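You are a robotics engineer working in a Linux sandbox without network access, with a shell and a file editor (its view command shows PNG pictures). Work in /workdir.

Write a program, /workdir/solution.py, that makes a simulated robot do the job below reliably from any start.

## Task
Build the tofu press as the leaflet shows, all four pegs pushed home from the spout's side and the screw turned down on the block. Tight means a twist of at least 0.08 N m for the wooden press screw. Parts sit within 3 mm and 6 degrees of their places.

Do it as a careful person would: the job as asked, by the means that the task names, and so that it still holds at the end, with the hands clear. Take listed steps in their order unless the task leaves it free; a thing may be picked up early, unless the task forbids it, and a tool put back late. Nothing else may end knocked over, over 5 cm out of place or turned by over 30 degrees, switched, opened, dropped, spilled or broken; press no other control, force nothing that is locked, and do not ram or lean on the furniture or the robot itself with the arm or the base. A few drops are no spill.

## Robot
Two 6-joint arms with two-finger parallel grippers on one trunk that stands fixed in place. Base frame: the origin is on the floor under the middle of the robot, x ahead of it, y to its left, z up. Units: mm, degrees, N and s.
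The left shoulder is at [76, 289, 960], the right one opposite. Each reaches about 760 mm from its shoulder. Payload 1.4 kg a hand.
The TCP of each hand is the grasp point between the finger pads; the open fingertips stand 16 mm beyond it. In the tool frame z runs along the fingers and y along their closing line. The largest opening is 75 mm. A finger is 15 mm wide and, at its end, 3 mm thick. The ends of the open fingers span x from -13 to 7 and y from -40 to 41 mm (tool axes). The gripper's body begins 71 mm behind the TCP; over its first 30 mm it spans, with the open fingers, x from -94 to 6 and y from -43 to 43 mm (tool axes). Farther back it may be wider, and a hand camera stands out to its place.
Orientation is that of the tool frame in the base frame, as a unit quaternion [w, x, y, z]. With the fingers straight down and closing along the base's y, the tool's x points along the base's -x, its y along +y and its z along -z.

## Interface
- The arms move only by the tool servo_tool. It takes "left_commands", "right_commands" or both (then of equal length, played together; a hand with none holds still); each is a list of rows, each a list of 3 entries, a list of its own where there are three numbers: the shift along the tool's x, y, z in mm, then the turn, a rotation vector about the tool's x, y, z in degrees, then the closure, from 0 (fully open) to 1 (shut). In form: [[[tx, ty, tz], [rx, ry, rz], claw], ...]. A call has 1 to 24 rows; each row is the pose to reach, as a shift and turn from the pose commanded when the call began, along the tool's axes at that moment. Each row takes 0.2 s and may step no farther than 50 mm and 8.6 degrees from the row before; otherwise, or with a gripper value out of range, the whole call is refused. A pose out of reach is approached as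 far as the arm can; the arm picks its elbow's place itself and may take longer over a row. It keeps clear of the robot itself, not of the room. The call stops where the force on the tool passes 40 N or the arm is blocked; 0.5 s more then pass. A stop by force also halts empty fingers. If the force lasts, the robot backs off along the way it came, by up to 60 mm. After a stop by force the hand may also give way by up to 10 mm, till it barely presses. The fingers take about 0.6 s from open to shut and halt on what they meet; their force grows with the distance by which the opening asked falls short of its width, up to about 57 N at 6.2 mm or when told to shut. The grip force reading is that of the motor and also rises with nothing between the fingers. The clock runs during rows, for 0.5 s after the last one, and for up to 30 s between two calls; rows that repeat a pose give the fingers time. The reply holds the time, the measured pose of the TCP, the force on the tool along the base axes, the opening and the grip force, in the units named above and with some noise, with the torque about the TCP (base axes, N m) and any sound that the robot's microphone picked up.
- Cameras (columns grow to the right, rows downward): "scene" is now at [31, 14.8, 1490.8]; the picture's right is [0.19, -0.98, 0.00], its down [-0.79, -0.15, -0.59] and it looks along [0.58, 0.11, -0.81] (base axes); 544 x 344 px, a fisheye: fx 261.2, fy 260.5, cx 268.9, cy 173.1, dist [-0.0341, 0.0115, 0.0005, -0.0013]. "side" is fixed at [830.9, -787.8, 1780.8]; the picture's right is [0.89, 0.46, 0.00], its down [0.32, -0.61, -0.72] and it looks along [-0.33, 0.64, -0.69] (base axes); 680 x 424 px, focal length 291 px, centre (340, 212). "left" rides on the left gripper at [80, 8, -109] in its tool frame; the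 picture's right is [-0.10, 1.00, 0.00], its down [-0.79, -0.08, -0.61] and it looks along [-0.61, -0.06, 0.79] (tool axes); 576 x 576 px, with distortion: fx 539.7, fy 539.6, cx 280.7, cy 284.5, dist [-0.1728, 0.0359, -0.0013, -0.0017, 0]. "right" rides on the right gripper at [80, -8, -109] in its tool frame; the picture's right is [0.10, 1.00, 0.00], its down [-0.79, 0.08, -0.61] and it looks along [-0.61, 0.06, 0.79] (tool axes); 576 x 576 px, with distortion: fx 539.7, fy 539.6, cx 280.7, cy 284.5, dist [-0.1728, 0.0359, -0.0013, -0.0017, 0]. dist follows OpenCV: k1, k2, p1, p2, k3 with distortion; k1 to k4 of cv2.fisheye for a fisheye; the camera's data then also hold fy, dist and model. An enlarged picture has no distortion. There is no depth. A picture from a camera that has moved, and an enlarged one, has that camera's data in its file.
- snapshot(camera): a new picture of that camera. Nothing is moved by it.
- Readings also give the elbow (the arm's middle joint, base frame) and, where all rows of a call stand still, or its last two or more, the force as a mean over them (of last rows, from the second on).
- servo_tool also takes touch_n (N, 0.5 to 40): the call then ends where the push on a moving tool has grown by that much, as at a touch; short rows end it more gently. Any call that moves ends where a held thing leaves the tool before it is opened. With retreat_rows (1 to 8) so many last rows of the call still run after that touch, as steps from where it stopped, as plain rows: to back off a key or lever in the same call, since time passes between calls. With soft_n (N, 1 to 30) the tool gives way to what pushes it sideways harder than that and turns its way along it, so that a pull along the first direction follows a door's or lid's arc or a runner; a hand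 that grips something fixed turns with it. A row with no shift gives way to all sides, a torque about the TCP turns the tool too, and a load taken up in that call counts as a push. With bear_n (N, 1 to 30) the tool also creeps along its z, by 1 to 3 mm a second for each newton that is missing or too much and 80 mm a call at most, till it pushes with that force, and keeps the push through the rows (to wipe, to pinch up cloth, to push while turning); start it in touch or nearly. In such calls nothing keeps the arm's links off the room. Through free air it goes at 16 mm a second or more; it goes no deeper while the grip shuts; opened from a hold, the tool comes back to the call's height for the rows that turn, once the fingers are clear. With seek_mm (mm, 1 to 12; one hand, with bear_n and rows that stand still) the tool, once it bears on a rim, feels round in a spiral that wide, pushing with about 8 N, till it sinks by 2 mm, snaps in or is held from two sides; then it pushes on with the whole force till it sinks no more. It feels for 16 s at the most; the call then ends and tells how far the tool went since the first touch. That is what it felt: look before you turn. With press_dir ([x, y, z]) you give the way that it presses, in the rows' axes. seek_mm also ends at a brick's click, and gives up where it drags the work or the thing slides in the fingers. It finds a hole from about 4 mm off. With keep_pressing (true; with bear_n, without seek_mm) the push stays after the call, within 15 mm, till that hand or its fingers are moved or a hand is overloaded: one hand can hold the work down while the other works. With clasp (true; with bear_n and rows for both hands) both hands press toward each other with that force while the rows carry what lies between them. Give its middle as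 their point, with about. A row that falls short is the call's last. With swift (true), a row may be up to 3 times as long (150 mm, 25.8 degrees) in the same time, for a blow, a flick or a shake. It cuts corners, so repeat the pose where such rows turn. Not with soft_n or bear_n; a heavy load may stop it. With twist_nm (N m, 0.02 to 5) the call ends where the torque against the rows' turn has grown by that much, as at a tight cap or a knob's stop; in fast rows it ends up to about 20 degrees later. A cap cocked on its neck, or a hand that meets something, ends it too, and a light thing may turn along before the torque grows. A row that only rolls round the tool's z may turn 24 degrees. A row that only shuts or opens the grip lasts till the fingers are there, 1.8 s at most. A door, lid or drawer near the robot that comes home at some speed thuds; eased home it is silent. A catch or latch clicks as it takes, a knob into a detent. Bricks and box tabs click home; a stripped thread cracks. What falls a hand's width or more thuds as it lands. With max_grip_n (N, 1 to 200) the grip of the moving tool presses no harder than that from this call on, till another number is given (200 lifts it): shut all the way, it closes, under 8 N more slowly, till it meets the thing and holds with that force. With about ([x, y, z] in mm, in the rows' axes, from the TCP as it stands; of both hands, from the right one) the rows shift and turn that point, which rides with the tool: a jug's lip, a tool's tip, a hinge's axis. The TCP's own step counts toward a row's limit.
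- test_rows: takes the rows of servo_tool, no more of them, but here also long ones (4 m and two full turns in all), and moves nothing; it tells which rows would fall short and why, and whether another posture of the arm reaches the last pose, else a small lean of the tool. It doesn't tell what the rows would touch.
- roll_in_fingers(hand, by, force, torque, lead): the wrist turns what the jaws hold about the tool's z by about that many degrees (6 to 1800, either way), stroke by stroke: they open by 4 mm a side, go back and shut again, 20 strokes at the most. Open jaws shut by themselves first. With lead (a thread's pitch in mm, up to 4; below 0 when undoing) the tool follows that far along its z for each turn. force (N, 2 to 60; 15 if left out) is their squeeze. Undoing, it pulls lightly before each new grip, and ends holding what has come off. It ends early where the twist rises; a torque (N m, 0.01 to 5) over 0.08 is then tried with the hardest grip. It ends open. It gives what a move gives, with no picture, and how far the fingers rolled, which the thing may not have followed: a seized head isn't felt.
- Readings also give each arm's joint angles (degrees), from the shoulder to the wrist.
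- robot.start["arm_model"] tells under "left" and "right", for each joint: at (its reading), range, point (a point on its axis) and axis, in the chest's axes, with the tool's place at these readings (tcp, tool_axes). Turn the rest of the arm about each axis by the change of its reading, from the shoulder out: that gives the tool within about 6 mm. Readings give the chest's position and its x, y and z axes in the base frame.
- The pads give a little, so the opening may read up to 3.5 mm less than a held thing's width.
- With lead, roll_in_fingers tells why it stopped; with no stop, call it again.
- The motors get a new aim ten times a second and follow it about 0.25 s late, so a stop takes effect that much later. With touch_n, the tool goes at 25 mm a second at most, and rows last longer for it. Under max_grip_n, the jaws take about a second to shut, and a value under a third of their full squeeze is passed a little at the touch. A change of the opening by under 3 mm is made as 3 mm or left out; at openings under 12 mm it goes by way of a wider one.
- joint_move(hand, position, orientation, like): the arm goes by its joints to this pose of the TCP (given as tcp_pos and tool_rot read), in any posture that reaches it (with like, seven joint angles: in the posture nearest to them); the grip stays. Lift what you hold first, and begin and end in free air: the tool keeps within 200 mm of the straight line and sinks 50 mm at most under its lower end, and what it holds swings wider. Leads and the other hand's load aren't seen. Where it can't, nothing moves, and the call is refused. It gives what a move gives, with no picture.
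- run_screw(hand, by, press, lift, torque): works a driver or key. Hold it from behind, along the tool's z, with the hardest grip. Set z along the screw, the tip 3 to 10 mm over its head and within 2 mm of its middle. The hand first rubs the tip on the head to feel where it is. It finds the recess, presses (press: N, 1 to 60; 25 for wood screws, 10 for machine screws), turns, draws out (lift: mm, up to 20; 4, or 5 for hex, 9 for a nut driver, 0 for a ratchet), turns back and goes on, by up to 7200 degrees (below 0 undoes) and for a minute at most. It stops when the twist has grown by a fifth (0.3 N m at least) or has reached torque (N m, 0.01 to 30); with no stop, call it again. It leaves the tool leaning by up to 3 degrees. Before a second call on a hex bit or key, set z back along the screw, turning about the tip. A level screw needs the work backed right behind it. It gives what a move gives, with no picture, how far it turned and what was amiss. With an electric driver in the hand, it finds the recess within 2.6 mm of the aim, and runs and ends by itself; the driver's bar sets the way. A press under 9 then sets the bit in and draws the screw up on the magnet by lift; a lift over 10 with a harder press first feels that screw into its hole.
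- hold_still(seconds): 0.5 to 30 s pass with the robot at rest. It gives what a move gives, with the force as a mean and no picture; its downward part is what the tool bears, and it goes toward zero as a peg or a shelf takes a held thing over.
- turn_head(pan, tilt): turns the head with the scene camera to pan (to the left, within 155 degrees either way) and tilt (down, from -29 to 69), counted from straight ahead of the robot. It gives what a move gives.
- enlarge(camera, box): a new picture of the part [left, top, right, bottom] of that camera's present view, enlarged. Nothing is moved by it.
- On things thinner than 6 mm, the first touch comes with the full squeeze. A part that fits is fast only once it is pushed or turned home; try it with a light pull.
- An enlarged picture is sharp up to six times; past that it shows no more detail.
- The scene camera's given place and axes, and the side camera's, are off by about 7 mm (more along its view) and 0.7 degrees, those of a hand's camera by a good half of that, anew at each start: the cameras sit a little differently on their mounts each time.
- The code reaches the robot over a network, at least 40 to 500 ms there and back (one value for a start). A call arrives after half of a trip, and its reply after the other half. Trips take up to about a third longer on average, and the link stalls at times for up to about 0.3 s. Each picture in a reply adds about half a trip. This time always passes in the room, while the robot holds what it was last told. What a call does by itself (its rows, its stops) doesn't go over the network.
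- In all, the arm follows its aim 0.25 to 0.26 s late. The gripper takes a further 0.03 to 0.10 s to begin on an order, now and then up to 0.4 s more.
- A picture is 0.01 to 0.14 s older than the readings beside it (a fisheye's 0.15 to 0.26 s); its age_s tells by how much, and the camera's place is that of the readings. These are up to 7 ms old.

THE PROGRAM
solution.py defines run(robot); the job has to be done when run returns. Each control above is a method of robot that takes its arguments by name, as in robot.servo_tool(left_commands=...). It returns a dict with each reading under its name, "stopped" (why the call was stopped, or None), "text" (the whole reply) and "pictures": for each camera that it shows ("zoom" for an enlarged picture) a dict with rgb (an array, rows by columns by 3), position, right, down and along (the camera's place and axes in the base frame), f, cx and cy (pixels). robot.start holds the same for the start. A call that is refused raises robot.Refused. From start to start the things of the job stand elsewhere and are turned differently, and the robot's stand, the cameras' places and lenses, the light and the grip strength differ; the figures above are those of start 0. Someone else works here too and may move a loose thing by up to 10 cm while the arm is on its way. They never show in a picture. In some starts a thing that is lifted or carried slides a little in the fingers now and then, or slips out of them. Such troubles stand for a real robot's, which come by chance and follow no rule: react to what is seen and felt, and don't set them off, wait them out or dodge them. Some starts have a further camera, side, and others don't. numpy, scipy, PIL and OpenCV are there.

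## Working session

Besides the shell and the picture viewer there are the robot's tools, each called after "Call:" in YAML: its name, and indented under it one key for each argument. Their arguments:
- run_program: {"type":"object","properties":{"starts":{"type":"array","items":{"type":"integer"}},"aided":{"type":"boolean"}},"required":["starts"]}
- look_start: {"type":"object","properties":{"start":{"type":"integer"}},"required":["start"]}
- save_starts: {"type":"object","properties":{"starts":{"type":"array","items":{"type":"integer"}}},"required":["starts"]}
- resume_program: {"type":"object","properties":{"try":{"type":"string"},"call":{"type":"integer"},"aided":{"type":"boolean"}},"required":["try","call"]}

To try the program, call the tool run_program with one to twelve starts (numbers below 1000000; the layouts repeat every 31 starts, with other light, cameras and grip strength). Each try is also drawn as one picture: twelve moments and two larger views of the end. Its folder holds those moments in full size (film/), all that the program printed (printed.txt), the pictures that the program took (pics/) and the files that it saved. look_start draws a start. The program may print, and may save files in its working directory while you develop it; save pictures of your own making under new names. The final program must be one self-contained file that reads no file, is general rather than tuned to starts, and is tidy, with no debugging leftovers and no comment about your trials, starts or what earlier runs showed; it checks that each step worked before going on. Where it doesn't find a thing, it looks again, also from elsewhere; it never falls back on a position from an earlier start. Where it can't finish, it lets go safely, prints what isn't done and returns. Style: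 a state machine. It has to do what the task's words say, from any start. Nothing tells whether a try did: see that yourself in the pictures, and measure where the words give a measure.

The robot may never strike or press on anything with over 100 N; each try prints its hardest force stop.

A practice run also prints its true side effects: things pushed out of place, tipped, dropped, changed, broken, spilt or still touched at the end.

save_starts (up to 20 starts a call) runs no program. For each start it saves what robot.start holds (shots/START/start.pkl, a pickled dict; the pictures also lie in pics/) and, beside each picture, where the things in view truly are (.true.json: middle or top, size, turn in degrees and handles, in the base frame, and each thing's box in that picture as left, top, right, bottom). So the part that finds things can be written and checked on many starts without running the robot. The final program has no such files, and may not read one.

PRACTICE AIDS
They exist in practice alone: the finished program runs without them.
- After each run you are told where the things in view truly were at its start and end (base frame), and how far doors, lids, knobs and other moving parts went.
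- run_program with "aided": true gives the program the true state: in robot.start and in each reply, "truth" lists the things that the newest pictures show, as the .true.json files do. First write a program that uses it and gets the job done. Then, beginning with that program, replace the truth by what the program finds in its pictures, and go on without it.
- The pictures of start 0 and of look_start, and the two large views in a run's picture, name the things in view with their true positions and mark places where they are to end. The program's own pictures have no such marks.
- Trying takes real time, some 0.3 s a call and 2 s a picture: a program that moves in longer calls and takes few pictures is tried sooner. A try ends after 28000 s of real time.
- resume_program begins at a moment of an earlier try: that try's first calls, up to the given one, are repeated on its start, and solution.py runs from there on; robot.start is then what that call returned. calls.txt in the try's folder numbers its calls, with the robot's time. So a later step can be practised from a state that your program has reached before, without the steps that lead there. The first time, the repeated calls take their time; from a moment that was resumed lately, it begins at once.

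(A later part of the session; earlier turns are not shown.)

```bash
cd /workdir; ls; wc -l src/*; cat build.sh dev.sh
```

```text
a1.py
a2.py
a3.py
a4.py
a5.py
a6.py
a7.py
a8.py
b1.py
b2.py
body2.pkl
bp.py
build.sh
c1.py
dbg.py
dev.sh
devprog.py
e_a.py
e_b.py
e_c.py
e_d.py
e_e.py
e_f.py
e_g.py
e_h.py
ed.py
f1.py
f2.py
fake.py
fin.py
fing.pkl
ft.sh
fv.py
g1.py
g2.py
g3.py
g4.py
g5.py
g6.py
g7.py
g8.py
g9.py
h1.py
h2.py
h3.py
h4.py
k1.py
k2.py
k3.py
kin0.py
lg.py
m1.py
mkw.py
mont.py
mounts.pkl
mv.py
o1.txt
o2.txt
ov.py
p1.py
ph.py
pics
pk2png.py
prog.py
q1.py
q1a.pkl
q1b.pkl
q2.pkl
q2.py
q3.py
q4.py
q5.py
rp.py
runs
s1.py
s2.py
s_bang.py
sh.py
shots
smoke.py
solution.py
src
src_bak1
src_bak2
src_bak3
src_bak4
src_bak5
st.py
start0
sv.pkl
sv0.py
sv1.py
sv2.pkl
sv2.py
t1.py
t2.py
t3.py
t4.py
t5.py
t6.py
tr.py
v.sh
v1.py
v2.py
v3.py
wi.py
wi2.py
worlds
xl.py
   239 src/10_geometry.py
   195 src/20_parts.py
   353 src/30_belief.py
   287 src/40_arm.py
   198 src/50_survey.py
   275 src/55_world.py
   386 src/60_plan.py
   337 src/70_skills.py
   201 src/80_machine.py
    22 src/e1.py
    48 src/e2.py
    68 src/e3.py
    36 src/e4.py
    38 src/e5.py
    39 src/e6.py
    21 src/e7.py
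    25 src/x_base.py
   152 src/x_dev.py
    31 src/x_kin.py
    12 src/x_log.py
    21 src/x_y.py
  2984 total
#!/bin/bash
cd /workdir; cat src/[0-9]*.py > prog.py
#!/bin/bash
# dev.sh 'extra python' : builds the instrumented solution.py
cd /workdir; ./build.sh; cat prog.py src/x_dev.py > devprog.py; (cat devprog.py; echo "$1") > solution.py; python -c "import ast;ast.parse(open('solution.py').read())"
```

```bash
cd /workdir; cat src/10* src/20*
```

```text
import collections
import functools
import itertools

import cv2
import numpy as np
from scipy.spatial.transform import Rotation

cv2.setNumThreads(1)
EYE = np.eye(3)
EX, EY, EZ = EYE


# ---------------------------------------------------------------- rigid motions

def vec(*values):
    return np.array(values, float)


def unit(v):
    return v / np.maximum(np.linalg.norm(v, axis=-1, keepdims=True), 1e-9)


def turn(v):
    """Rotation matrix of a rotation vector in degrees."""
    return cv2.Rodrigues(np.radians(np.asarray(v, float)))[0]


def turn_of(R):
    """Rotation vector, in degrees, of a rotation matrix."""
    return np.degrees(Rotation.from_matrix(R[..., :3, :3]).as_rotvec())


def frame(p=(0, 0, 0), R=EYE):
    T = np.eye(4)
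    T[:3, :3], T[:3, 3] = R, p
    return T


def inverse(T):
    return frame(-T[:3, :3].T @ T[:3, 3], T[:3, :3].T)


def carry(T, points):
    return points @ T[:3, :3].T + T[:3, 3]


def shifted(T, v):
    return frame(T[:3, 3] + v, T[:3, :3])


def turned(T, v, pivot=None):
    pivot = T[:3, 3] if pivot is None else pivot
    R = turn(v)
    return frame(pivot + R @ (T[:3, 3] - pivot), R @ T[:3, :3])


def gap(a, b):
    """Shift and turn that lead from pose a to pose b."""
    return b[:3, 3] - a[:3, 3], turn_of(b[:3, :3] @ a[:3, :3].T)


def between(a, b, share):
    shift, rot = gap(a, b)
    return shifted(turned(a, rot * share), shift * share)


def skew(v):
    return np.array([[0, -v[2], v[1]], [v[2], 0, -v[0]], [-v[1], v[0], 0.0]])


def heading(v):
    return np.degrees(np.arctan2(v[1], v[0]))


def length(v):
    return float(np.linalg.norm(v))


# ---------------------------------------------------------------- shapes

def box(x, y, z):
    """Corners of a box; a single number stands for a span about zero."""
    return np.array([(-s, s) if np.isscalar(s) else sorted(s) for s in (x, y, z)], float).T


class Shape:
    """Boxes less cut-out boxes, with round rods and the rims of drilled holes.

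    A rod is (axis, start point, length, radius at the start, radius at the end);
    a rim is (axis, centre, radius, sign of the face's normal).
    """
    STEP = 1.5

    def __init__(self, tint, add=(), cut=(), rods=(), rims=(), rounding=0.0):
        self.tint, self.rods, self.rounding = tint, rods, rounding
        self.boxes = np.zeros((0, 2, 3))
        rows = self._carve(np.array(add), np.array(cut).reshape(-1, 2, 3)) if add else []
        for axis, centre, radius, sign in rims:
            rows.append(self._circle(axis, centre, radius, sign, -1))
        self.hull = list(self.boxes)
        for axis, start, size, r0, r1 in rods:
            end = start + EYE[axis] * size
            for point, radius, sign in ((start, r0, -1), (end, r1, 1)):
                if not any(a == axis and length(s + EYE[a] * n * (sign < 0) - point) < 0.1
                           and abs((q1 if sign < 0 else q0) - radius) < 0.1 for a, s, n, q0, q1 in rods):
                    rows.append(self._circle(axis, point, radius, sign, 1))
            side = (1 - EYE[axis]) * max(r0, r1)
            self.hull.append(np.array([start - side, end + side]))
        self.hull = np.array(self.hull)
        self.lo, self.hi = self.hull[:, 0].min(0), self.hull[:, 1].max(0)
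        self.corners = np.array(list(itertools.product(*zip(self.lo, self.hi))))
        self.edges = np.vstack(rows)

    @staticmethod
    def _rows(points, tangent, first, second, convex):
        """Edge samples: point, tangent, both faces' normals, convexity, running number."""
        rows = np.zeros((len(points), 14))
        rows[:, 0:3], rows[:, 3:6], rows[:, 6:9], rows[:, 9:12] = points, tangent, first, second
        rows[:, 12], rows[:, 13] = convex, np.arange(len(points))
        return rows

    def _circle(self, axis, centre, radius, sign, outward):
        angle = np.linspace(0, 2 * np.pi, int(2 * np.pi * radius / self.STEP), endpoint=False)[:, None]
        radial = np.cos(angle) * EYE[(axis + 1) % 3] + np.sin(angle) * EYE[(axis + 2) % 3]
        return self._rows(centre + radius * radial, np.cross(EYE[axis], radial), sign * EYE[axis], outward * radial, 1)

    def _carve(self, add, cut):
        grid = [np.unique(np.concatenate([add[:, :, a].ravel(), cut[:, :, a].ravel()])) for a in range(3)]
        middles = np.stack(np.meshgrid(*[(g[1:] + g[:-1]) / 2 for g in grid], indexing="ij"), -1)[..., None, :]
        full = (((middles > add[:, 0]) & (middles < add[:, 1])).all(-1).any(-1)
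                & ~((middles > cut[:, 0]) & (middles < cut[:, 1])).all(-1).any(-1))
        todo, boxes = full.copy(), []
        while todo.any():
            lo = np.argwhere(todo)[0]
            hi = lo + 1
            for a in (1, 0, 2):
                for end, step in ((hi, 1), (lo, -1)):
                    while 0 <= end[a] + step <= full.shape[a]:
                        end[a] += step
                        if not full[tuple(map(slice, lo, hi))].all():
                            end[a] -= step
                            break
            todo[tuple(map(slice, lo, hi))] = False
            boxes.append([[grid[a][end[a]] for a in range(3)] for end in (lo, hi)])
        self.boxes = np.array(boxes)
        rows, padded = [], np.pad(full, 1)
        for a in range(3):
            b, c = (a + 1) % 3, (a + 2) % 3
            cells = padded.transpose(a, b, c)[1:-1]
            for j, k in itertools.product(range(len(grid[b])), range(len(grid[c]))):
                around = cells[:, j:j + 2, k:k + 2].reshape(-1, 4)
                for code, run in itertools.groupby(range(len(around)), lambda i: tuple(around[i])):
                    run = list(run)
                    if sum(code) not in (1, 3):
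                        continue
                    convex = sum(code) == 1
                    odd, sign = code.index(convex), -1 if convex else 1
                    along = np.arange(grid[a][run[0]] + 1 + self.rounding,
                                      grid[a][run[-1] + 1] - 0.99 - self.rounding, self.STEP)
                    points = along[:, None] * EYE[a] + grid[b][j] * EYE[b] + grid[c][k] * EYE[c]
                    rows.append(self._rows(points, EYE[a], sign * (odd // 2 * 2 - 1) * EYE[b],
                                           sign * (odd % 2 * 2 - 1) * EYE[c], convex))
        return rows

    def outline(self, eye):
        """Edge samples that face an eye given in the shape's frame; column 12 then marks outline edges."""
        rows = self.edges
        sight = unit(eye - rows[:, :3])
        first, second = (sight * rows[:, 6:9]).sum(1), (sight * rows[:, 9:12]).sum(1)
        convex = rows[:, 12] > 0
        crease = np.minimum(first, second) > 0.06
        keep = np.where(convex, np.maximum(first, second) > 0.06, crease)
        if self.rounding:
            keep &= ~crease
        rows = rows[keep]
        rows[:, 12] = ~crease[keep]
        if self.rounding:
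            soft = np.flatnonzero((np.abs(rows[:, 3:6]).max(1) == 1) & (np.abs(rows[:, :2]).max(1) >= self.boxes[0, 1, 0]))
            corner, normal = rows[soft, 6:9] + rows[soft, 9:12], unit(np.cross(rows[soft, 3:6], eye - rows[soft, :3]))
            normal *= np.sign((normal * corner).sum(1, keepdims=True))
            rows[soft, :3] += self.rounding * (normal - corner)
            rows[soft, 6:9] = rows[soft, 9:12] = self.rounding * normal
        parts = [rows]
        for axis, start, size, r0, r1 in self.rods:
            away = (eye - start) * (1 - EYE[axis])
            if length(away) < 1.5 * max(r0, r1):
                continue
            share = np.arange(0.75, size, self.STEP)[:, None] / size
            cosine = (r0 + r1) / 2 / length(away)
            for sign in (-1, 1):
                normal = unit(away) * cosine + sign * np.sqrt(1 - cosine ** 2) * np.cross(EYE[axis], unit(away))
                points = start + share * size * EYE[axis] + (r0 + share * (r1 - r0)) * normal
                parts.append(self._rows(points, unit(size * EYE[axis] + (r1 - r0) * normal), normal, normal, 1))
        return np.vstack(parts)

    def hides(self, eye, points):
        """Which of the points this shape hides from the eye, all in the shape's frame."""
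        rays = (points - eye).astype(np.float32)
        rays[np.abs(rays) < 1e-6] = 1e-6
        hidden = np.zeros(len(points), bool)
        near = np.flatnonzero(pierced(np.array([[self.lo, self.hi]]) - eye, rays))
        rays = rays[near]
        if len(self.boxes):
            hidden[near] = pierced(self.boxes - eye, rays)
        for axis, start, size, r0, r1 in self.rods:
            flat, offset = rays * (1 - EYE[axis]), (eye - start) * (1 - EYE[axis])
            a, b = (flat * flat).sum(1), flat @ offset
            root = b * b - a * (offset @ offset - (min(r0, r1) - 0.2) ** 2)
            spread = np.sqrt(np.maximum(root, 0))
            ends = (start[axis] + vec(0, size)[:, None] - eye[axis]) / rays[:, axis]
            enter, leave = np.maximum((-b - spread) / a, ends.min(0)), np.minimum((-b + spread) / a, ends.max(0))
            hidden[near] |= (root > 0) & (enter < leave) & (enter < 1) & (leave > 0)
        return hidden

    def distance(self, points):
        """Distance of points from the shape's solid, below zero inside."""
        best = np.full(len(points), np.inf)
        for lo, hi in self.boxes:
            best = np.minimum(best, outside(np.maximum(lo - points, points - hi)))
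        for axis, start, size, r0, r1 in self.rods:
            offset = points - start
            radial = np.linalg.norm(offset * (1 - EYE[axis]), axis=1) - max(r0, r1)
            best = np.minimum(best, outside(np.c_[radial, np.maximum(-offset[:, axis], offset[:, axis] - size)]))
        return best


def outside(excess):
    return np.sqrt((np.maximum(excess, 0) ** 2).sum(1)) + np.minimum(excess.max(1), 0)


def pierced(boxes, rays):
    """Which rays from the origin meet one of the boxes before their end."""
    enter, leave = np.float32(0), np.float32(1)
    for a in range(3):
        slope = 1 / rays[:, a, None]
        t0, t1 = slope * boxes[:, 0, a].astype(np.float32), slope * boxes[:, 1, a].astype(np.float32)
        enter, leave = np.maximum(enter, np.minimum(t0, t1)), np.minimum(leave, np.maximum(t0, t1))
    return (enter < leave).any(1)


# ---------------------------------------------------------------- the kit
# Each part's frame has z up as it sits in the finished press, x away from the spout
# and y along the base. A peg's x runs from its head to its tip.

BOTH = (-1, 1)
GROOVE_X, SLOT_Y, SOCKET_Y = 46.0, 71.0, 125.0
BASE_WEIGHT, FEET, PITCH, PEG_DROOP = 11.0, 3.0, 2.0, 5.0
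CAMERA = vec(80, 0, -109)

BASE = Shape(
    "honey",
    add=[box(85, 155, (0, 26)), box((-108, -85), 13, (6, 19))]
    + [box(20.7, (s * 100.3, s * 149.7), (26, 59)) for s in BOTH],
    cut=[box((s * 39.3, s * 52.7), 95.7, (18, 26)) for s in BOTH]
    + [box(10.7, (s * 107.3, s * 142.7), (18, 59)) for s in BOTH] + [box((-108, 30), 6, (12, 26))],
    rims=[(0, vec(-20.7, s * SOCKET_Y, 43), 4.6, -1) for s in BOTH])
LONG_BOARD = Shape(
    "pale", add=[box(6, 95, (0, 68))], cut=[box(6, (s * 64.3, s * 77.7), (37, 68)) for s in BOTH],
    rims=[(0, vec(6 * s, y, z), 1.7, s) for s in BOTH for y in (-45, -15, 15, 45) for z in (26.3, 46.3)])
END_BOARD = Shape(
    "pale", add=[box(70, 6, (0, 60))], cut=[box((s * 39.3, s * 52.7), 6, (0, 30)) for s in BOTH],
    rims=[(1, vec(x, 6 * s, z), 1.7, s) for s in BOTH for x in (-20, 0, 20) for z in (18.2, 38.2)])
GRATE = Shape("brown", add=[box(39, 64, (0, 16))], cut=[box((s * 7, s * 27), 50, (0, 16)) for s in BOTH])
LID = Shape("pale", add=[box(39, 64, (0, 12)), box(10, 45, (12, 50))],
            rods=[(2, vec(0, 0, 50), 6, 5, 5), (2, vec(0, 0, 56), 3, 5, 3.5)])
BLOCK = Shape("red", rods=[(2, vec(0, 0, 0), 26, 22.6, 22.6)])
UPRIGHT = Shape("brown", add=[box(10, 17, (0, 109)), box(10, 11, (109, 158))],
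                rims=[(0, vec(10 * s, 0, z), 4.7, s) for s in BOTH for z in (25, 136)])
BEAM = Shape("brown", add=[box(21, 150, (0, 22))], cut=[box(10.7, (s * 113.3, s * 136.7), (0, 22)) for s in BOTH],
             rims=[(2, vec(0, 0, 11 + 11 * s), 9.4, s) for s in BOTH])
PEG = Shape("red", rods=[(0, vec(0.5, 0, 0), 19.5, 8.6, 8.6), (0, vec(20, 0, 0), 44, 4.1, 4.1),
                         (0, vec(64, 0, 0), 6, 4.1, 2.7)])
SCREW = Shape("red", add=[box(9, 29, (44, 64))], rounding=3.0,
              rods=[(2, vec(0, 0, 0), 4, 6, 8), (2, vec(0, 0, 4), 40, 8, 8)])


def tray(half):
    return ([box(165, half, (0, 7))] + [box((s * 160.5, s * 165), half, (7, 10)) for s in BOTH]
            + [box(165, (s * (half - 4.5), s * half), (7, 10)) for s in BOTH])


RAIL = box((-98, -88), (-45, 119), (7, 11.1))
RACKS = [(x, 42.3 + s * 25) for x in (-30, 25) for s in BOTH] + [(x, s * 50 - 3) for x in (80, 135) for s in BOTH]
LEFT_TRAY = Shape(
    "green", add=tray(132.5) + [box((-125, -89), (-105.5, -69.5), (7, 26.3)), RAIL]
    + [box((x + s * 7.7, x + s * 15), (y - 9, y + 9), (7, 21)) for x, y in RACKS for s in BOTH],
    rims=[(2, vec(-107, -87.4, 26.3), 9.8, 1)])
RIGHT_TRAY = Shape("green", add=tray(127.5))


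def leaflet_room(wings):
    """The room that the leaflet may take up behind the base's first place; beside the base it begins farther back."""
    return Shape("paper", add=[box((front + 0.2 * z, 320), half, (z, z + 50))
                               for z in range(0, 300, 50) for front, half in ((108, 170), (max(wings, 108), 240))])


class Finger(Shape):
    """A wedge whose pad is the plane y = 0 and which thickens toward one side."""
    PROFILE = np.array([(-52, -92, 24.0), (-42, -69, 20.3), (-31, -49, 15.8), (-10, -27, 7.5), (3, -16, 5.2), (16, -5, 2.6)])
    OUTLINE = np.array([(6.95, 22.87, -48.05), (6.9, 15.34, -29.98), (6.78, 7.61, -11.28), (6.52, 4.52, 6.94),
                        (6.84, 2.6, 16.09), (6.19, 0.03, 15.93), (-4.15, 0.01, 15.92), (-16.35, 0.05, 2.72),
                        (-26.76, 0.72, -8.88), (-43.4, 1.86, -27.2)])

    def __init__(self, side):
        z, back, thick = self.PROFILE.T
        levels = np.linspace(z[0], z[-1], 13)
        add = [box((np.interp(a, z, back), 7), (0, side * np.interp(a, z, thick)), (a, b))
               for a, b in zip(levels, levels[1:])]
        super().__init__("finger", add + [box((-94, 9), (0, side * 25), (-71, z[0]))])
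        line, rows = self.OUTLINE * (1, side, 1), []
        for a, b in zip(line, line[1:]):
            share = np.arange(0.75, length(b - a), self.STEP)[:, None] / length(b - a)
            outward = unit(np.cross(a - CAMERA, b - a)) * side
            rows.append(self._rows(a + share * (b - a), unit(b - a), outward, outward, 1))
        self.edges = np.vstack(rows)

    def outline(self, eye):
        return self.edges.copy()


FINGERS = [Finger(side) for side in BOTH]
PALM = Shape("finger", add=[box((-94, 11), 60, (-110, -60))])
CUFF = Shape("finger", rods=[(2, vec(-44, 0, -250), 160, 34, 34)], add=[box((50, 105), 30, (-140, -90))])
WRIST = Shape("finger", add=[box((-104, 30), 36, 36)])
WRIST_BALLS = np.array([(-80, 13 * s, 13 * t, 26) for s in BOTH for t in BOTH] + [(-50, 0, 0, 40), (0, 0, -74, 42)], float)
LIMB = Shape("finger", rods=[(2, vec(0, 0, -35), 330, 42, 42)])


@functools.lru_cache(64)
def hand_balls(width):
    """Balls (centre and radius, in the tool's frame) that stand for a hand with this opening."""
    z, back, thick = Finger.PROFILE.T
    balls = []
    for level in (14.7, 10, 5, 0, -6, -13, -21, -30, -40):
        rear, radius = np.interp(level, z, back), np.interp(level, z, thick) / 2
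        for x in np.linspace(rear + radius, 7 - radius, int((7 - rear) / (5 + radius)) + 2):
            balls += [(x, s * (width / 2 + radius), level, radius) for s in BOTH]
    balls += [(x, s * (width / 2 + 11), -60, 15) for x in (-84, -62, -42, -22, -2) for s in BOTH]
    balls += [(x, y, -84, 18) for x in (-82, -56, -30, -5) for y in (-32, 0, 32)]
    balls += [(-44, 0, level, 40) for level in (-115, -150, -185, -220)]
    return np.array(balls + [(20, 0, -115, 26), (50, 0, -120, 28), (86, -12, -118, 30), (86, 12, -118, 30)])


class Kind:
    """A shape with its weight, the axes that may be up when it rests, its symmetry and the places to grip it.

    A pinch is (point, closing axis, width); the hand may come to it from any side that the part leaves free.
    """

    def __init__(self, name, shape, ups=(EZ,), spin=(2, 1), weight=0.0, pinches=(), depths=(0, 6, 11), yaws=range(0, 360, 10)):
        self.name, self.shape, self.weight, self.pinches, self.depths = name, shape, weight, pinches, depths
        self.centre = (shape.lo + shape.hi) / 2
        axis, count = spin
        self.turns = np.array([turned(np.eye(4), EYE[axis] * 360 * k / count, self.centre) for k in range(count)])
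        self.attitudes, self.balls = self._attitudes(ups, yaws), self._fill(shape)
        self.probes = shape.corners if count < 3 else self.centre + (shape.corners[[0, -1]] - self.centre) * EYE[axis]

    def _attitudes(self, ups, yaws):
        """The rotations that bring one of these axes up, less those that look like an earlier one."""
        found = []
        for up, yaw in itertools.product(ups, yaws):
            R = turn(yaw * EZ) @ turn(np.degrees(np.arccos(up[2])) * unit(np.cross(up, EZ) + 1e-8 * EX))
            twins = (R @ self.turns[:, :3, :3])[:, None]
            if not found or np.abs(twins - found).max((2, 3)).min() > 0.14 * (len(self.turns) > 2) + 1e-3:
                found.append(R)
        return found

    def leanings(self):
        """Attitudes in which a fallen part may be propped up: rolled about its length, or with an end raised."""
        thin, wide, long = EYE[np.argsort(self.shape.hi - self.shape.lo)]
        ups = [turn(roll * long) @ thin for roll in range(0, 360, 15)]
        ups += [turn(roll * long) @ turn(pitch * wide) @ thin for roll in (0, 180) for pitch in (-28, -14, 14, 28)]
        return self._attitudes(unit(np.array(ups)), range(0, 360, 10))

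    @staticmethod
    def _fill(shape):
        """Balls that stand for the part: large ones inside it, and points along its edges."""
        grid = np.stack(np.meshgrid(*[np.linspace(a + 4, b - 4, int((b - a) / 9) + 2) for a, b in zip(shape.lo, shape.hi)]), -1)
        inner = np.c_[grid.reshape(-1, 3), -shape.distance(grid.reshape(-1, 3))]
        inner, rim = inner[inner[:, 3] > 3], shape.edges[shape.edges[:, 13] % 7 == 0, :3]
        return np.vstack([inner[::len(inner) // 60 + 1], np.c_[rim, np.zeros(len(rim))]])

    def resting(self, R, spot):
        """The pose in which the part rests in this attitude with its middle over a spot."""
        low = ((self.shape.corners - self.centre) @ R[2]).min() - FEET * (self.shape is BASE)
        return frame(spot - low * EZ - R @ self.centre, R)

    def apart(self, a, b):
        """How far the part's corners are from one pose to another, or to the nearest that looks like it."""
        corners = np.c_[self.shape.corners, np.ones(8)].T
        return np.abs((a @ self.turns - b) @ corners).max((1, 2)).min()

    def steady(self, R):
        """Whether the part may be left in this attitude."""
        return self.name in ("long board", "end board", "upright", "beam") and R[2, 2] > -0.5 or R[2] @ self.attitudes[0][2] > 0.9

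    def grips(self):
        """Tool poses in the part's frame, with the width and the drawback of each; a peg's head is not to hide its shank."""
        poses, widths, costs = [], [], []
        for point, axis, width in self.pinches:
            balls = hand_balls(width + 7)
            for sign, angle, depth in itertools.product(BOTH, range(0, 360, 10), self.depths):
                along = turn(EYE[axis] * angle)[:, (axis + 1) % 3]
                T = frame(point - depth * along, np.c_[np.cross(sign * EYE[axis], along), sign * EYE[axis], along])
                if all((self.shape.distance(carry(T, balls[:, :3] - back * EZ)) - balls[:, 3]).min() > 1 for back in (0, 12, 25)):
                    end_on = np.degrees(np.arccos(-unit(carry(T, CAMERA) - point)[0])) if self.shape is PEG else 90
                    poses.append(T)
                    widths.append(width)
                    costs.append(0.12 * depth + 0.015 * length(point - self.centre) + 5 * (width > 60)
                                 + 4 * max(1 - (end_on / 26) ** 2, 0))
        return np.array(poses), np.array(widths), np.array(costs)


SQUARE = range(-24, 25, 3)
KINDS = [
    Kind("left tray", LEFT_TRAY, yaws=SQUARE),
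    Kind("right tray", RIGHT_TRAY, yaws=SQUARE),
    Kind("base", BASE, pinches=[(vec(0, s * SOCKET_Y, 46), 1, 49.4) for s in BOTH], yaws=SQUARE),
    Kind("beam", BEAM, (EZ, EX), (2, 2), 1.7, [(vec(0, y, 12), 0, 42) for y in (0, 25)] + [(vec(0, 25, 11), 2, 22)]),
    Kind("grate", GRATE, (EZ,), (2, 2), 0.8, [(vec(0, y, 8), 0, 14) for y in (0, 14)] + [(vec(0, 57, 8), 1, 14)]),
    Kind("upright", UPRIGHT, (EX, EY, EZ), (2, 2), 0.6,
         [(vec(0, 0, z), 1, 34) for z in (60, 85)] + [(vec(0, 0, z), 0, 20) for z in (65, 95)]),
    Kind("lid", LID, (EZ,), (2, 2), 1.2, [(vec(0, y, 36), 0, 20) for y in (0, 20)]),
    Kind("long board", LONG_BOARD, (EZ, EX, -EZ), (2, 2), 0.9,
         [(vec(0, 86.35, 55), 1, 17.3), (vec(0, 0, 52), 0, 12), (vec(0, 35, 52), 0, 12), (vec(0, 0, 34), 2, 68)]),
    Kind("end board", END_BOARD, (EZ, EY, -EZ), (2, 2), 0.55,
         [(vec(x, 0, 46), 1, 12) for x in (0, 18)] + [(vec(61.35, 0, 12), 0, 17.3), (vec(0, 0, 30), 2, 60)]),
    Kind("screw", SCREW, (EX, EZ, -EZ), (2, 2), 0.2, [(vec(0, 0, 54), 1, 57), (vec(0, 0, 54), 0, 17)]),
    Kind("block", BLOCK, (EZ,), (2, 18), 0.3, [(vec(0, 0, 14), 0, 45.2)]),
    Kind("peg", PEG, (EZ, EX), (0, 24), 0.05, [(vec(11, 0, 0), 1, 16)], (11, 13.5))]
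KIND = {kind.name: kind for kind in KINDS}
```

```bash
cd /workdir; cat src/30*
```

```text
# ---------------------------------------------------------------- what is known, and how well

class Node:
    """A frame with six uncertain numbers: a shift (mm) and a turn (degrees) in its parent's axes."""

    def __init__(self, belief, name, pose, parent=None, shape=None):
        self.belief, self.name, self.pose, self.parent, self.shape = belief, name, pose, parent, shape
        self.slot = belief.add(self)

    def world(self):
        return self.pose if self.parent is None else self.parent.world() @ self.pose

    def chain(self):
        return [self] + ([] if self.parent is None else self.parent.chain())

    def twist(self, origin):
        """Motion about an origin (mm, radians, world axes) for each of the node's six numbers."""
        axes = EYE if self.parent is None else self.parent.world()[:3, :3]
        spin = np.radians(1) * axes
        return np.block([[axes, skew(self.world()[:3, 3] - origin) @ spin], [0 * EYE, spin]])

    def nudge(self, step):
        self.pose = shifted(turned(self.pose, step[3:]), step[:3])

    @property
    def state(self):
        return self.pose

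    @state.setter
    def state(self, pose):
        self.pose = pose

    def fade(self, share, doubt):
        """Forget part of what is known of a frame that strays about its parent by this much."""
        cov = self.belief.cov
        self.pose = between(np.eye(4), self.pose, share)
        cov[self.slot] *= share
        cov[:, self.slot] *= share
        self.loosen(np.sqrt(1 - share ** 2) * doubt)

    def put(self, pose, doubt, parent=None, pivot=None):
        """Start anew from a world pose, with these standard deviations."""
        self.parent = parent
        self.pose = pose if parent is None else inverse(parent.world()) @ pose
        self.belief.cov[self.slot], self.belief.cov[:, self.slot] = 0, 0
        self.loosen(doubt, pivot)

    def loosen(self, doubt, pivot=None):
        """Add doubt, as six numbers or as columns of them; turns are about the frame's origin or a point of its parent."""
        modes = np.diag(np.array(doubt, float)) if np.ndim(doubt) == 1 else doubt
        if pivot is not None:
            modes[:3, 3:] = np.radians(skew(pivot - self.pose[:3, 3])) @ modes[3:, 3:]
        self.belief.cov[np.ix_(self.slot, self.slot)] += modes @ modes.T


class Fixture(Node):
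    """A body whose pose on its parent is not in doubt."""

    def __init__(self, shape, parent, pose=np.eye(4)):
        self.shape, self.parent, self.pose = shape, parent, pose

    def chain(self):
        return self.parent.chain()


class Belief:
    """One Kalman filter over the poses of the arms, the cameras and the parts."""

    def __init__(self):
        self.nodes, self.cov = [], np.zeros((0, 0))

    def add(self, node):
        self.nodes.append(node)
        self.cov = np.pad(self.cov, (0, 6))
        slot = np.arange(len(self.cov) - 6, len(self.cov))
        self.cov[slot, slot] = 1e-6
        return slot

    def save(self):
        return [node.state for node in self.nodes], self.cov.copy()

    def restore(self, saved):
        for node, state in zip(self.nodes, saved[0]):
            node.state = state
        self.cov = saved[1].copy()

    def nudge(self, step):
        for node in self.nodes:
            if step[node.slot].any():
                node.nudge(step[node.slot])

    def relative(self, node, other, origin):
        """How a node moves against another, about an origin, for each number of the state."""
        rows = np.zeros((6, len(self.cov)))
        for sign, end in ((1, node), (-1, other)):
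            for link in ([] if end is None else end.chain()):
                rows[:, link.slot] += sign * link.twist(origin)
        return rows


# ---------------------------------------------------------------- pictures

def camera_pose(data):
    axes = np.c_[data["right"], data["down"], data["along"]]
    return frame(data["position"], Rotation.from_matrix(axes).as_matrix())


def sample(image, x, y):
    shape = x.shape
    x, y = (a.astype(np.float32).reshape(shape[0], -1) for a in (x, y))
    values = cv2.remap(image, x, y, cv2.INTER_LINEAR, borderMode=cv2.BORDER_REPLICATE)
    return values.reshape(shape + image.shape[2:])


class Picture:
    """An undistorted picture, with maps of its wooden colour and of its edges."""
    COARSE = 3

    def __init__(self, data, eye):
        self.eye, self.f, self.centre = eye, data["f"], vec(data["cx"], data["cy"]) - 0.5
        self.rgb = cv2.GaussianBlur(data["rgb"].astype(np.float32), (0, 0), 0.8)
        self.size = vec(*self.rgb.shape[1::-1])
        red, green, blue = cv2.split(cv2.GaussianBlur(self.rgb, (0, 0), 1.0))
        self.warmth = (red - 0.5 * green - 0.5 * blue) / (red + green + blue + 20)
        self.wood = np.clip((self.warmth - 0.015) / 0.04, 0, 1)
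        self.noise = float(np.median(np.linalg.norm(self.rgb[2::6, ::6] - self.rgb[:-2:6, ::6], axis=2)))
        self.maps = None

    def project(self, points):
        eye = self.eye.world()
        local = (points - eye[:3, 3]) @ eye[:3, :3]
        depth = np.maximum(local[..., 2:], 1.0)
        return self.centre + self.f * local[..., :2] / depth, depth[..., 0]

    def holds(self, pixels, margin=4):
        return ((pixels > margin) & (pixels < self.size - 1 - margin)).all(-1)

    def oriented(self):
        """Shrunk maps: edge strength for eight directions, then the wooden colour."""
        if self.maps is None:
            scale = 1 / self.COARSE
            small = cv2.resize(self.rgb, None, fx=scale, fy=scale, interpolation=cv2.INTER_AREA)
            gx, gy = cv2.Sobel(small, -1, 1, 0, scale=0.25), cv2.Sobel(small, -1, 0, 1, scale=0.25)
            xx, xy, yy = (gx * gx).sum(2), (gx * gy).sum(2), (gy * gy).sum(2)
            norm = xx + yy + (0.16 * small.mean(2)) ** 2 + (2 * self.noise) ** 2 + 4
            maps = []
            for angle in np.arange(8) * np.pi / 4:
                aligned = np.maximum(np.float32(np.cos(angle)) * (xx - yy) + np.float32(2 * np.sin(angle)) * xy, 0)
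                strength = (aligned / norm) ** 2
                maps.append(cv2.GaussianBlur(strength, (0, 0), 0.7) - 0.7 * cv2.blur(strength, (11, 11)))
            maps.append(cv2.resize(self.wood, small.shape[1::-1], interpolation=cv2.INTER_AREA))
            self.maps = np.array(maps, np.float32)
        return self.maps

    def edges_near(self, marks, reach):
        """Offsets along each mark's normal at which the picture has edges, and how likely each is the mark's."""
        steps = np.arange(-reach - 2, reach + 3.0)
        x, y = (marks.pixel[:, k, None] + marks.normal[:, k, None] * steps for k in (0, 1))
        dx, dy = -2 * marks.normal[:, 1:], 2 * marks.normal[:, :1]
        profile = (sample(self.rgb, x, y) + sample(self.rgb, x + dx, y + dy) + sample(self.rgb, x - dx, y - dy)) / 3
        rise = profile[:, 2:] - profile[:, :-2]
        slope = np.sqrt(np.einsum("ijk,ijk->ij", rise, rise))
        before, here, after = slope[:, :-2], slope[:, 1:-1], slope[:, 2:]
        peak = (here > before) & (here >= after)
        offsets = steps[2:-2] + 0.5 * (before - after) / np.minimum(before - 2 * here + after, -1e-3) * peak
        weight = peak * here ** 2 / (here ** 2 + (0.06 * profile[:, 2:-2, 1]) ** 2 + (1.8 * self.noise) ** 2 + 1)
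        wood = sample(self.wood, x, y)
        match = np.where(marks.wooden[:, None], wood, 1 - wood)
        light = profile.sum(2)
        darker = np.clip((0.8 * light[:, 4:] - light[:, :-4]) / (0.2 * light[:, 4:] + 1), 0, 1)
        inside = np.maximum(match[:, :-4], 0.7 * darker * marks.glossy[:, None])
        weight *= 0.1 + 0.9 * np.where(marks.dark[:, None], darker, inside)
        weight *= np.where(marks.outline[:, None], 1, 0.1 + 0.9 * match[:, 4:])
        hue = profile / (light[..., None] + 20)
        inner, outer = (hue[:, np.clip(np.arange(2, len(steps) - 2) + k, 0, len(steps) - 1)] for k in (-4, 4))
        weight *= np.where(marks.glossy[:, None], np.clip(np.abs(inner - outer).sum(2) / 0.09, 0.4, 1), 1)
        weight *= self.holds(np.stack([x[:, 2:-2], y[:, 2:-2]], -1), 2)
        best = np.argsort(-weight, axis=1)[:, :4]
        return np.take_along_axis(offsets, best, 1), np.take_along_axis(weight, best, 1)


class Marks:
    """Points on the model's edges that a picture should show."""
    SPACING = 7.0

    def __init__(self, picture, bodies, covers, margin=4):
        self.picture, self.bodies = picture, bodies
        self.origin = picture.eye.world()[:3, 3]
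        poses = {body: body.world() for body in [*bodies, *covers]}
        poses = {body: T for body, T in poses.items() if self._in_view(carry(T, body.shape.corners), margin)}
        blocks = [np.zeros((0, 15))]
        for index, body in enumerate(bodies):
            if body in poses:
                blocks.append(self._of_body(index, body, poses[body], margin))
        rows = np.vstack(blocks)
        lifted = rows[:, 0:3] + 0.25 * rows[:, 6:9]
        for body, T in poses.items():
            back = inverse(T)
            hidden = body.shape.hides(carry(back, self.origin), carry(back, lifted))
            if body.shape.tint == "finger" and body in bodies:
                hidden &= rows[:, 11] != bodies.index(body)
            rows, lifted = rows[~hidden], lifted[~hidden]
        self.point, self.outline, self.wooden = rows[:, 0:3], rows[:, 9] > 0, rows[:, 10] > 0
        self.owner, self.across = rows[:, 11].astype(int), rows[:, 12:]
        tints = np.array([body.shape.tint for body in bodies])[self.owner]
        self.dark, self.glossy = tints == "finger", (tints == "red") & self.outline
        self.pixel, self.depth = picture.project(self.point)
        along = unit(picture.project(self.point + 0.1 * rows[:, 3:6])[0] - self.pixel)
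        self.normal = np.c_[-along[:, 1], along[:, 0]]
        outward = picture.project(self.point + 0.1 * rows[:, 6:9])[0] - self.pixel
        self.normal *= np.where((outward * self.normal).sum(1) < 0, -1, 1)[:, None]

    def _in_view(self, corners, margin):
        pixels, depth = self.picture.project(corners)
        return depth.max() > 20 and (pixels.max(0) > margin).all() and (pixels.min(0) < self.picture.size - margin).all()

    def _of_body(self, index, body, T, margin):
        rows = body.shape.outline(carry(inverse(T), self.origin))
        points, tangents = carry(T, rows[:, 0:3]), rows[:, 3:6] @ T[:3, :3].T
        pixels, depth = self.picture.project(points)
        pitch = np.linalg.norm(self.picture.project(points + Shape.STEP * tangents)[0] - pixels, axis=1)
        stride = np.maximum(np.round(self.SPACING / np.maximum(pitch, 0.1)), 1)
        keep = (rows[:, 13] % stride == stride // 2) & (depth > 30) & self.picture.holds(pixels, margin)
        outward = (rows[:, 6:9] + rows[:, 9:12]) @ T[:3, :3].T
        wooden = body.shape.tint not in ("green", "finger")
        return np.c_[points, tangents, outward, rows[:, 12], np.tile([wooden, index], (len(rows), 1)), 1 - rows[:, 3:6] ** 2][keep]

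    def response(self, belief, direction, chosen=slice(None)):
        """Pixels that each mark moves along a direction for each number of the state."""
        picture, point, owner = self.picture, self.point[chosen], self.owner[chosen]
        slant = (direction * (self.pixel[chosen] - picture.centre)).sum(1) / picture.f
        gradient = np.c_[direction, -slant] @ picture.eye.world()[:3, :3].T * (picture.f / self.depth[chosen, None])
        local = np.c_[gradient, np.cross(point - self.origin, gradient)]
        rows = np.zeros((len(point), len(belief.cov)))
        for index in np.unique(owner):
            own = owner == index
            rows[own] = local[own] @ belief.relative(self.bodies[index], picture.eye, self.origin)
        return rows


class Fit:
    """Fits the belief to the edges in one picture."""
    PIXEL = 2.5

    def __init__(self, belief, picture, bodies, covers=()):
        self.belief, self.picture, self.bodies, self.covers = belief, picture, list(bodies), covers
        self.moved = np.zeros(len(belief.cov))
        self.after = belief.cov
        self.score, self.count, self.weakest, self.spread = {}, {}, {}, 0.0

    def _solve(self, rows, weight, residual):
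        """The further step of the state that weighs these residuals against what was known before."""
        used = np.flatnonzero(np.abs(rows).sum(0) > 1e-9)
        rows, cov = rows[:, used], self.belief.cov
        information = rows.T @ (rows * weight[:, None])
        mixing = np.linalg.inv(np.eye(len(used)) + information @ cov[np.ix_(used, used)])
        spread = cov[:, used] @ mixing
        self.after = cov - spread @ information @ cov[used]
        return spread @ (rows.T @ (weight * residual) + information @ self.moved[used]) - self.moved

    def _apply(self, step):
        self.belief.nudge(step)
        self.moved += step

    def jump(self, rng):
        """Start from a random state that the belief allows."""
        values, axes = np.linalg.eigh(self.belief.cov)
        self._apply(axes @ (np.sqrt(np.maximum(values, 0)) * rng.normal(size=len(values))))

    def search(self, group, least=5.0):
        """Slide and roll a group's marks over the picture, as far as they are in doubt, to where they fit best."""
        marks = Marks(self.picture, self.bodies, self.covers, margin=-10)
        chosen = np.flatnonzero(np.isin(marks.owner, [self.bodies.index(body) for body in group]))
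        if len(chosen) < 12:
            return
        chosen = chosen[::len(chosen) // 260 + 1]
        pixel, normal = marks.pixel[chosen], marks.normal[chosen]
        arm = pixel - pixel.mean(0)
        radius = np.sqrt((arm ** 2).sum(1).mean())
        swirl = np.c_[-arm[:, 1], arm[:, 0]] / radius
        across, down = (marks.response(self.belief, np.tile(e, (len(chosen), 1)), chosen) for e in np.eye(2))
        modes = np.array([across.mean(0), down.mean(0), (swirl[:, 0] @ across + swirl[:, 1] @ down) / len(chosen)])
        cov = modes @ self.after @ modes.T + np.diag([least ** 2, least ** 2, 1.0])
        self.spread = max(self.spread, np.sqrt(cov.diagonal().max()))
        cell, maps = self.picture.COARSE, self.picture.oriented()
        span = np.minimum(np.ceil(2.8 * np.sqrt(np.diag(cov)[:2]) / cell), 40).astype(int)
        pad = span.max() + 30
        maps = np.pad(maps, ((0, 0), (pad, pad), (pad, pad)))
        maps[8, :pad], maps[8, -pad:], maps[8, :, :pad], maps[8, :, -pad:] = 0.6, 0.6, 0.6, 0.6
        windows = np.lib.stride_tricks.sliding_window_view(maps, (2 * span[1] + 1, 2 * span[0] + 1), (1, 2))
        shifts = np.stack(np.meshgrid(*[np.arange(-s, s + 1.0) * cell for s in span]), -1)
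        layer = np.round(np.arctan2(normal[:, 1], normal[:, 0]) * 8 / np.pi).astype(int) % 8
        sign = np.where(marks.wooden[chosen], 1, -1).astype(np.float32)
        turns = min(int(2.5 * np.sqrt(cov[2, 2]) / 4), 7)
        best = (-np.inf, None)
        for roll in np.arange(-turns, turns + 1) * 4.0:
            spot = pixel + roll * swirl
            on, inside = ((np.round((p + 0.5) / cell - 0.5).astype(int) + pad - span) for p in (spot, spot - 4 * normal))
            score = windows[layer, on[:, 1], on[:, 0]].mean(0)
            score += 0.3 * np.tensordot(sign, windows[8, inside[:, 1], inside[:, 0]], 1) / len(sign)
            offset = np.dstack([shifts, np.full(score.shape, roll)])
            score -= 0.006 * np.einsum("ijk,kl,ijl->ij", offset, np.linalg.inv(cov), offset)
            if score.max() > best[0]:
                best = (score.max(), offset.reshape(-1, 3)[score.argmax()])
        self._hold(modes, best[1])

    def _hold(self, modes, offset):
        cov = self.after
        gain = cov @ modes.T @ np.linalg.inv(modes @ cov @ modes.T + np.diag([1.0, 1.0, 4.0]))
        self._apply(gain @ offset)
        self.after = cov - gain @ modes @ cov

    def refine(self, widths):
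        """Pull the marks onto the edges near them, with ever narrower windows (pixels)."""
        for width in widths:
            marks = Marks(self.picture, self.bodies, self.covers)
            if len(marks.point) < 6:
                self.after, self.score, self.count = self.belief.cov, {}, {}
                return
            offsets, likely = self.picture.edges_near(marks, int(2.5 * width + 1))
            rows = marks.response(self.belief, marks.normal)
            step = np.zeros(len(self.moved))
            for narrow in (1.0, 0.8, 0.65):
                share = likely * np.exp(-0.5 * ((offsets - (rows @ step)[:, None]) / (width * narrow)) ** 2)
                total = share.sum(1)
                residual = (share * offsets).sum(1) / (total + 1e-9)
                step = self._solve(rows, total / (total + 0.15) / self.PIXEL ** 2, residual)
            self._apply(step)
        near = (likely * np.exp(-0.5 * ((offsets - (rows @ step)[:, None]) / 1.3) ** 2)).max(1)
        for index, body in enumerate(self.bodies):
            own = marks.owner == index
            self.count[body] = int(own.sum())
            self.score[body] = float(near[own].mean()) if self.count[body] else 0.0
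            self.weakest[body] = ((near[own] @ marks.across[own] + 6 * self.score[body]) / (marks.across[own].sum(0) + 6)).min()

    def total(self):
        count = sum(self.count.values())
        return sum(self.score[body] * self.count[body] for body in self.count) / max(count, 1)

    def scores(self):
        """The score of each body of which enough is in view; for matt wood, that of the edges across its worst axis."""
        return {body: (self.score if body.shape.tint in ("red", "green") else self.weakest)[body]
                for body in self.count if self.count[body] >= 10}

    def merit(self, singles):
        """The total, in which some bodies count as much as all the others."""
        scores = [score for body, score in self.scores().items() if body in singles]
        return (self.total() + min(scores + [self.total()])) / 2

    def keep(self):
        self.belief.cov = (self.after + self.after.T) / 2
```

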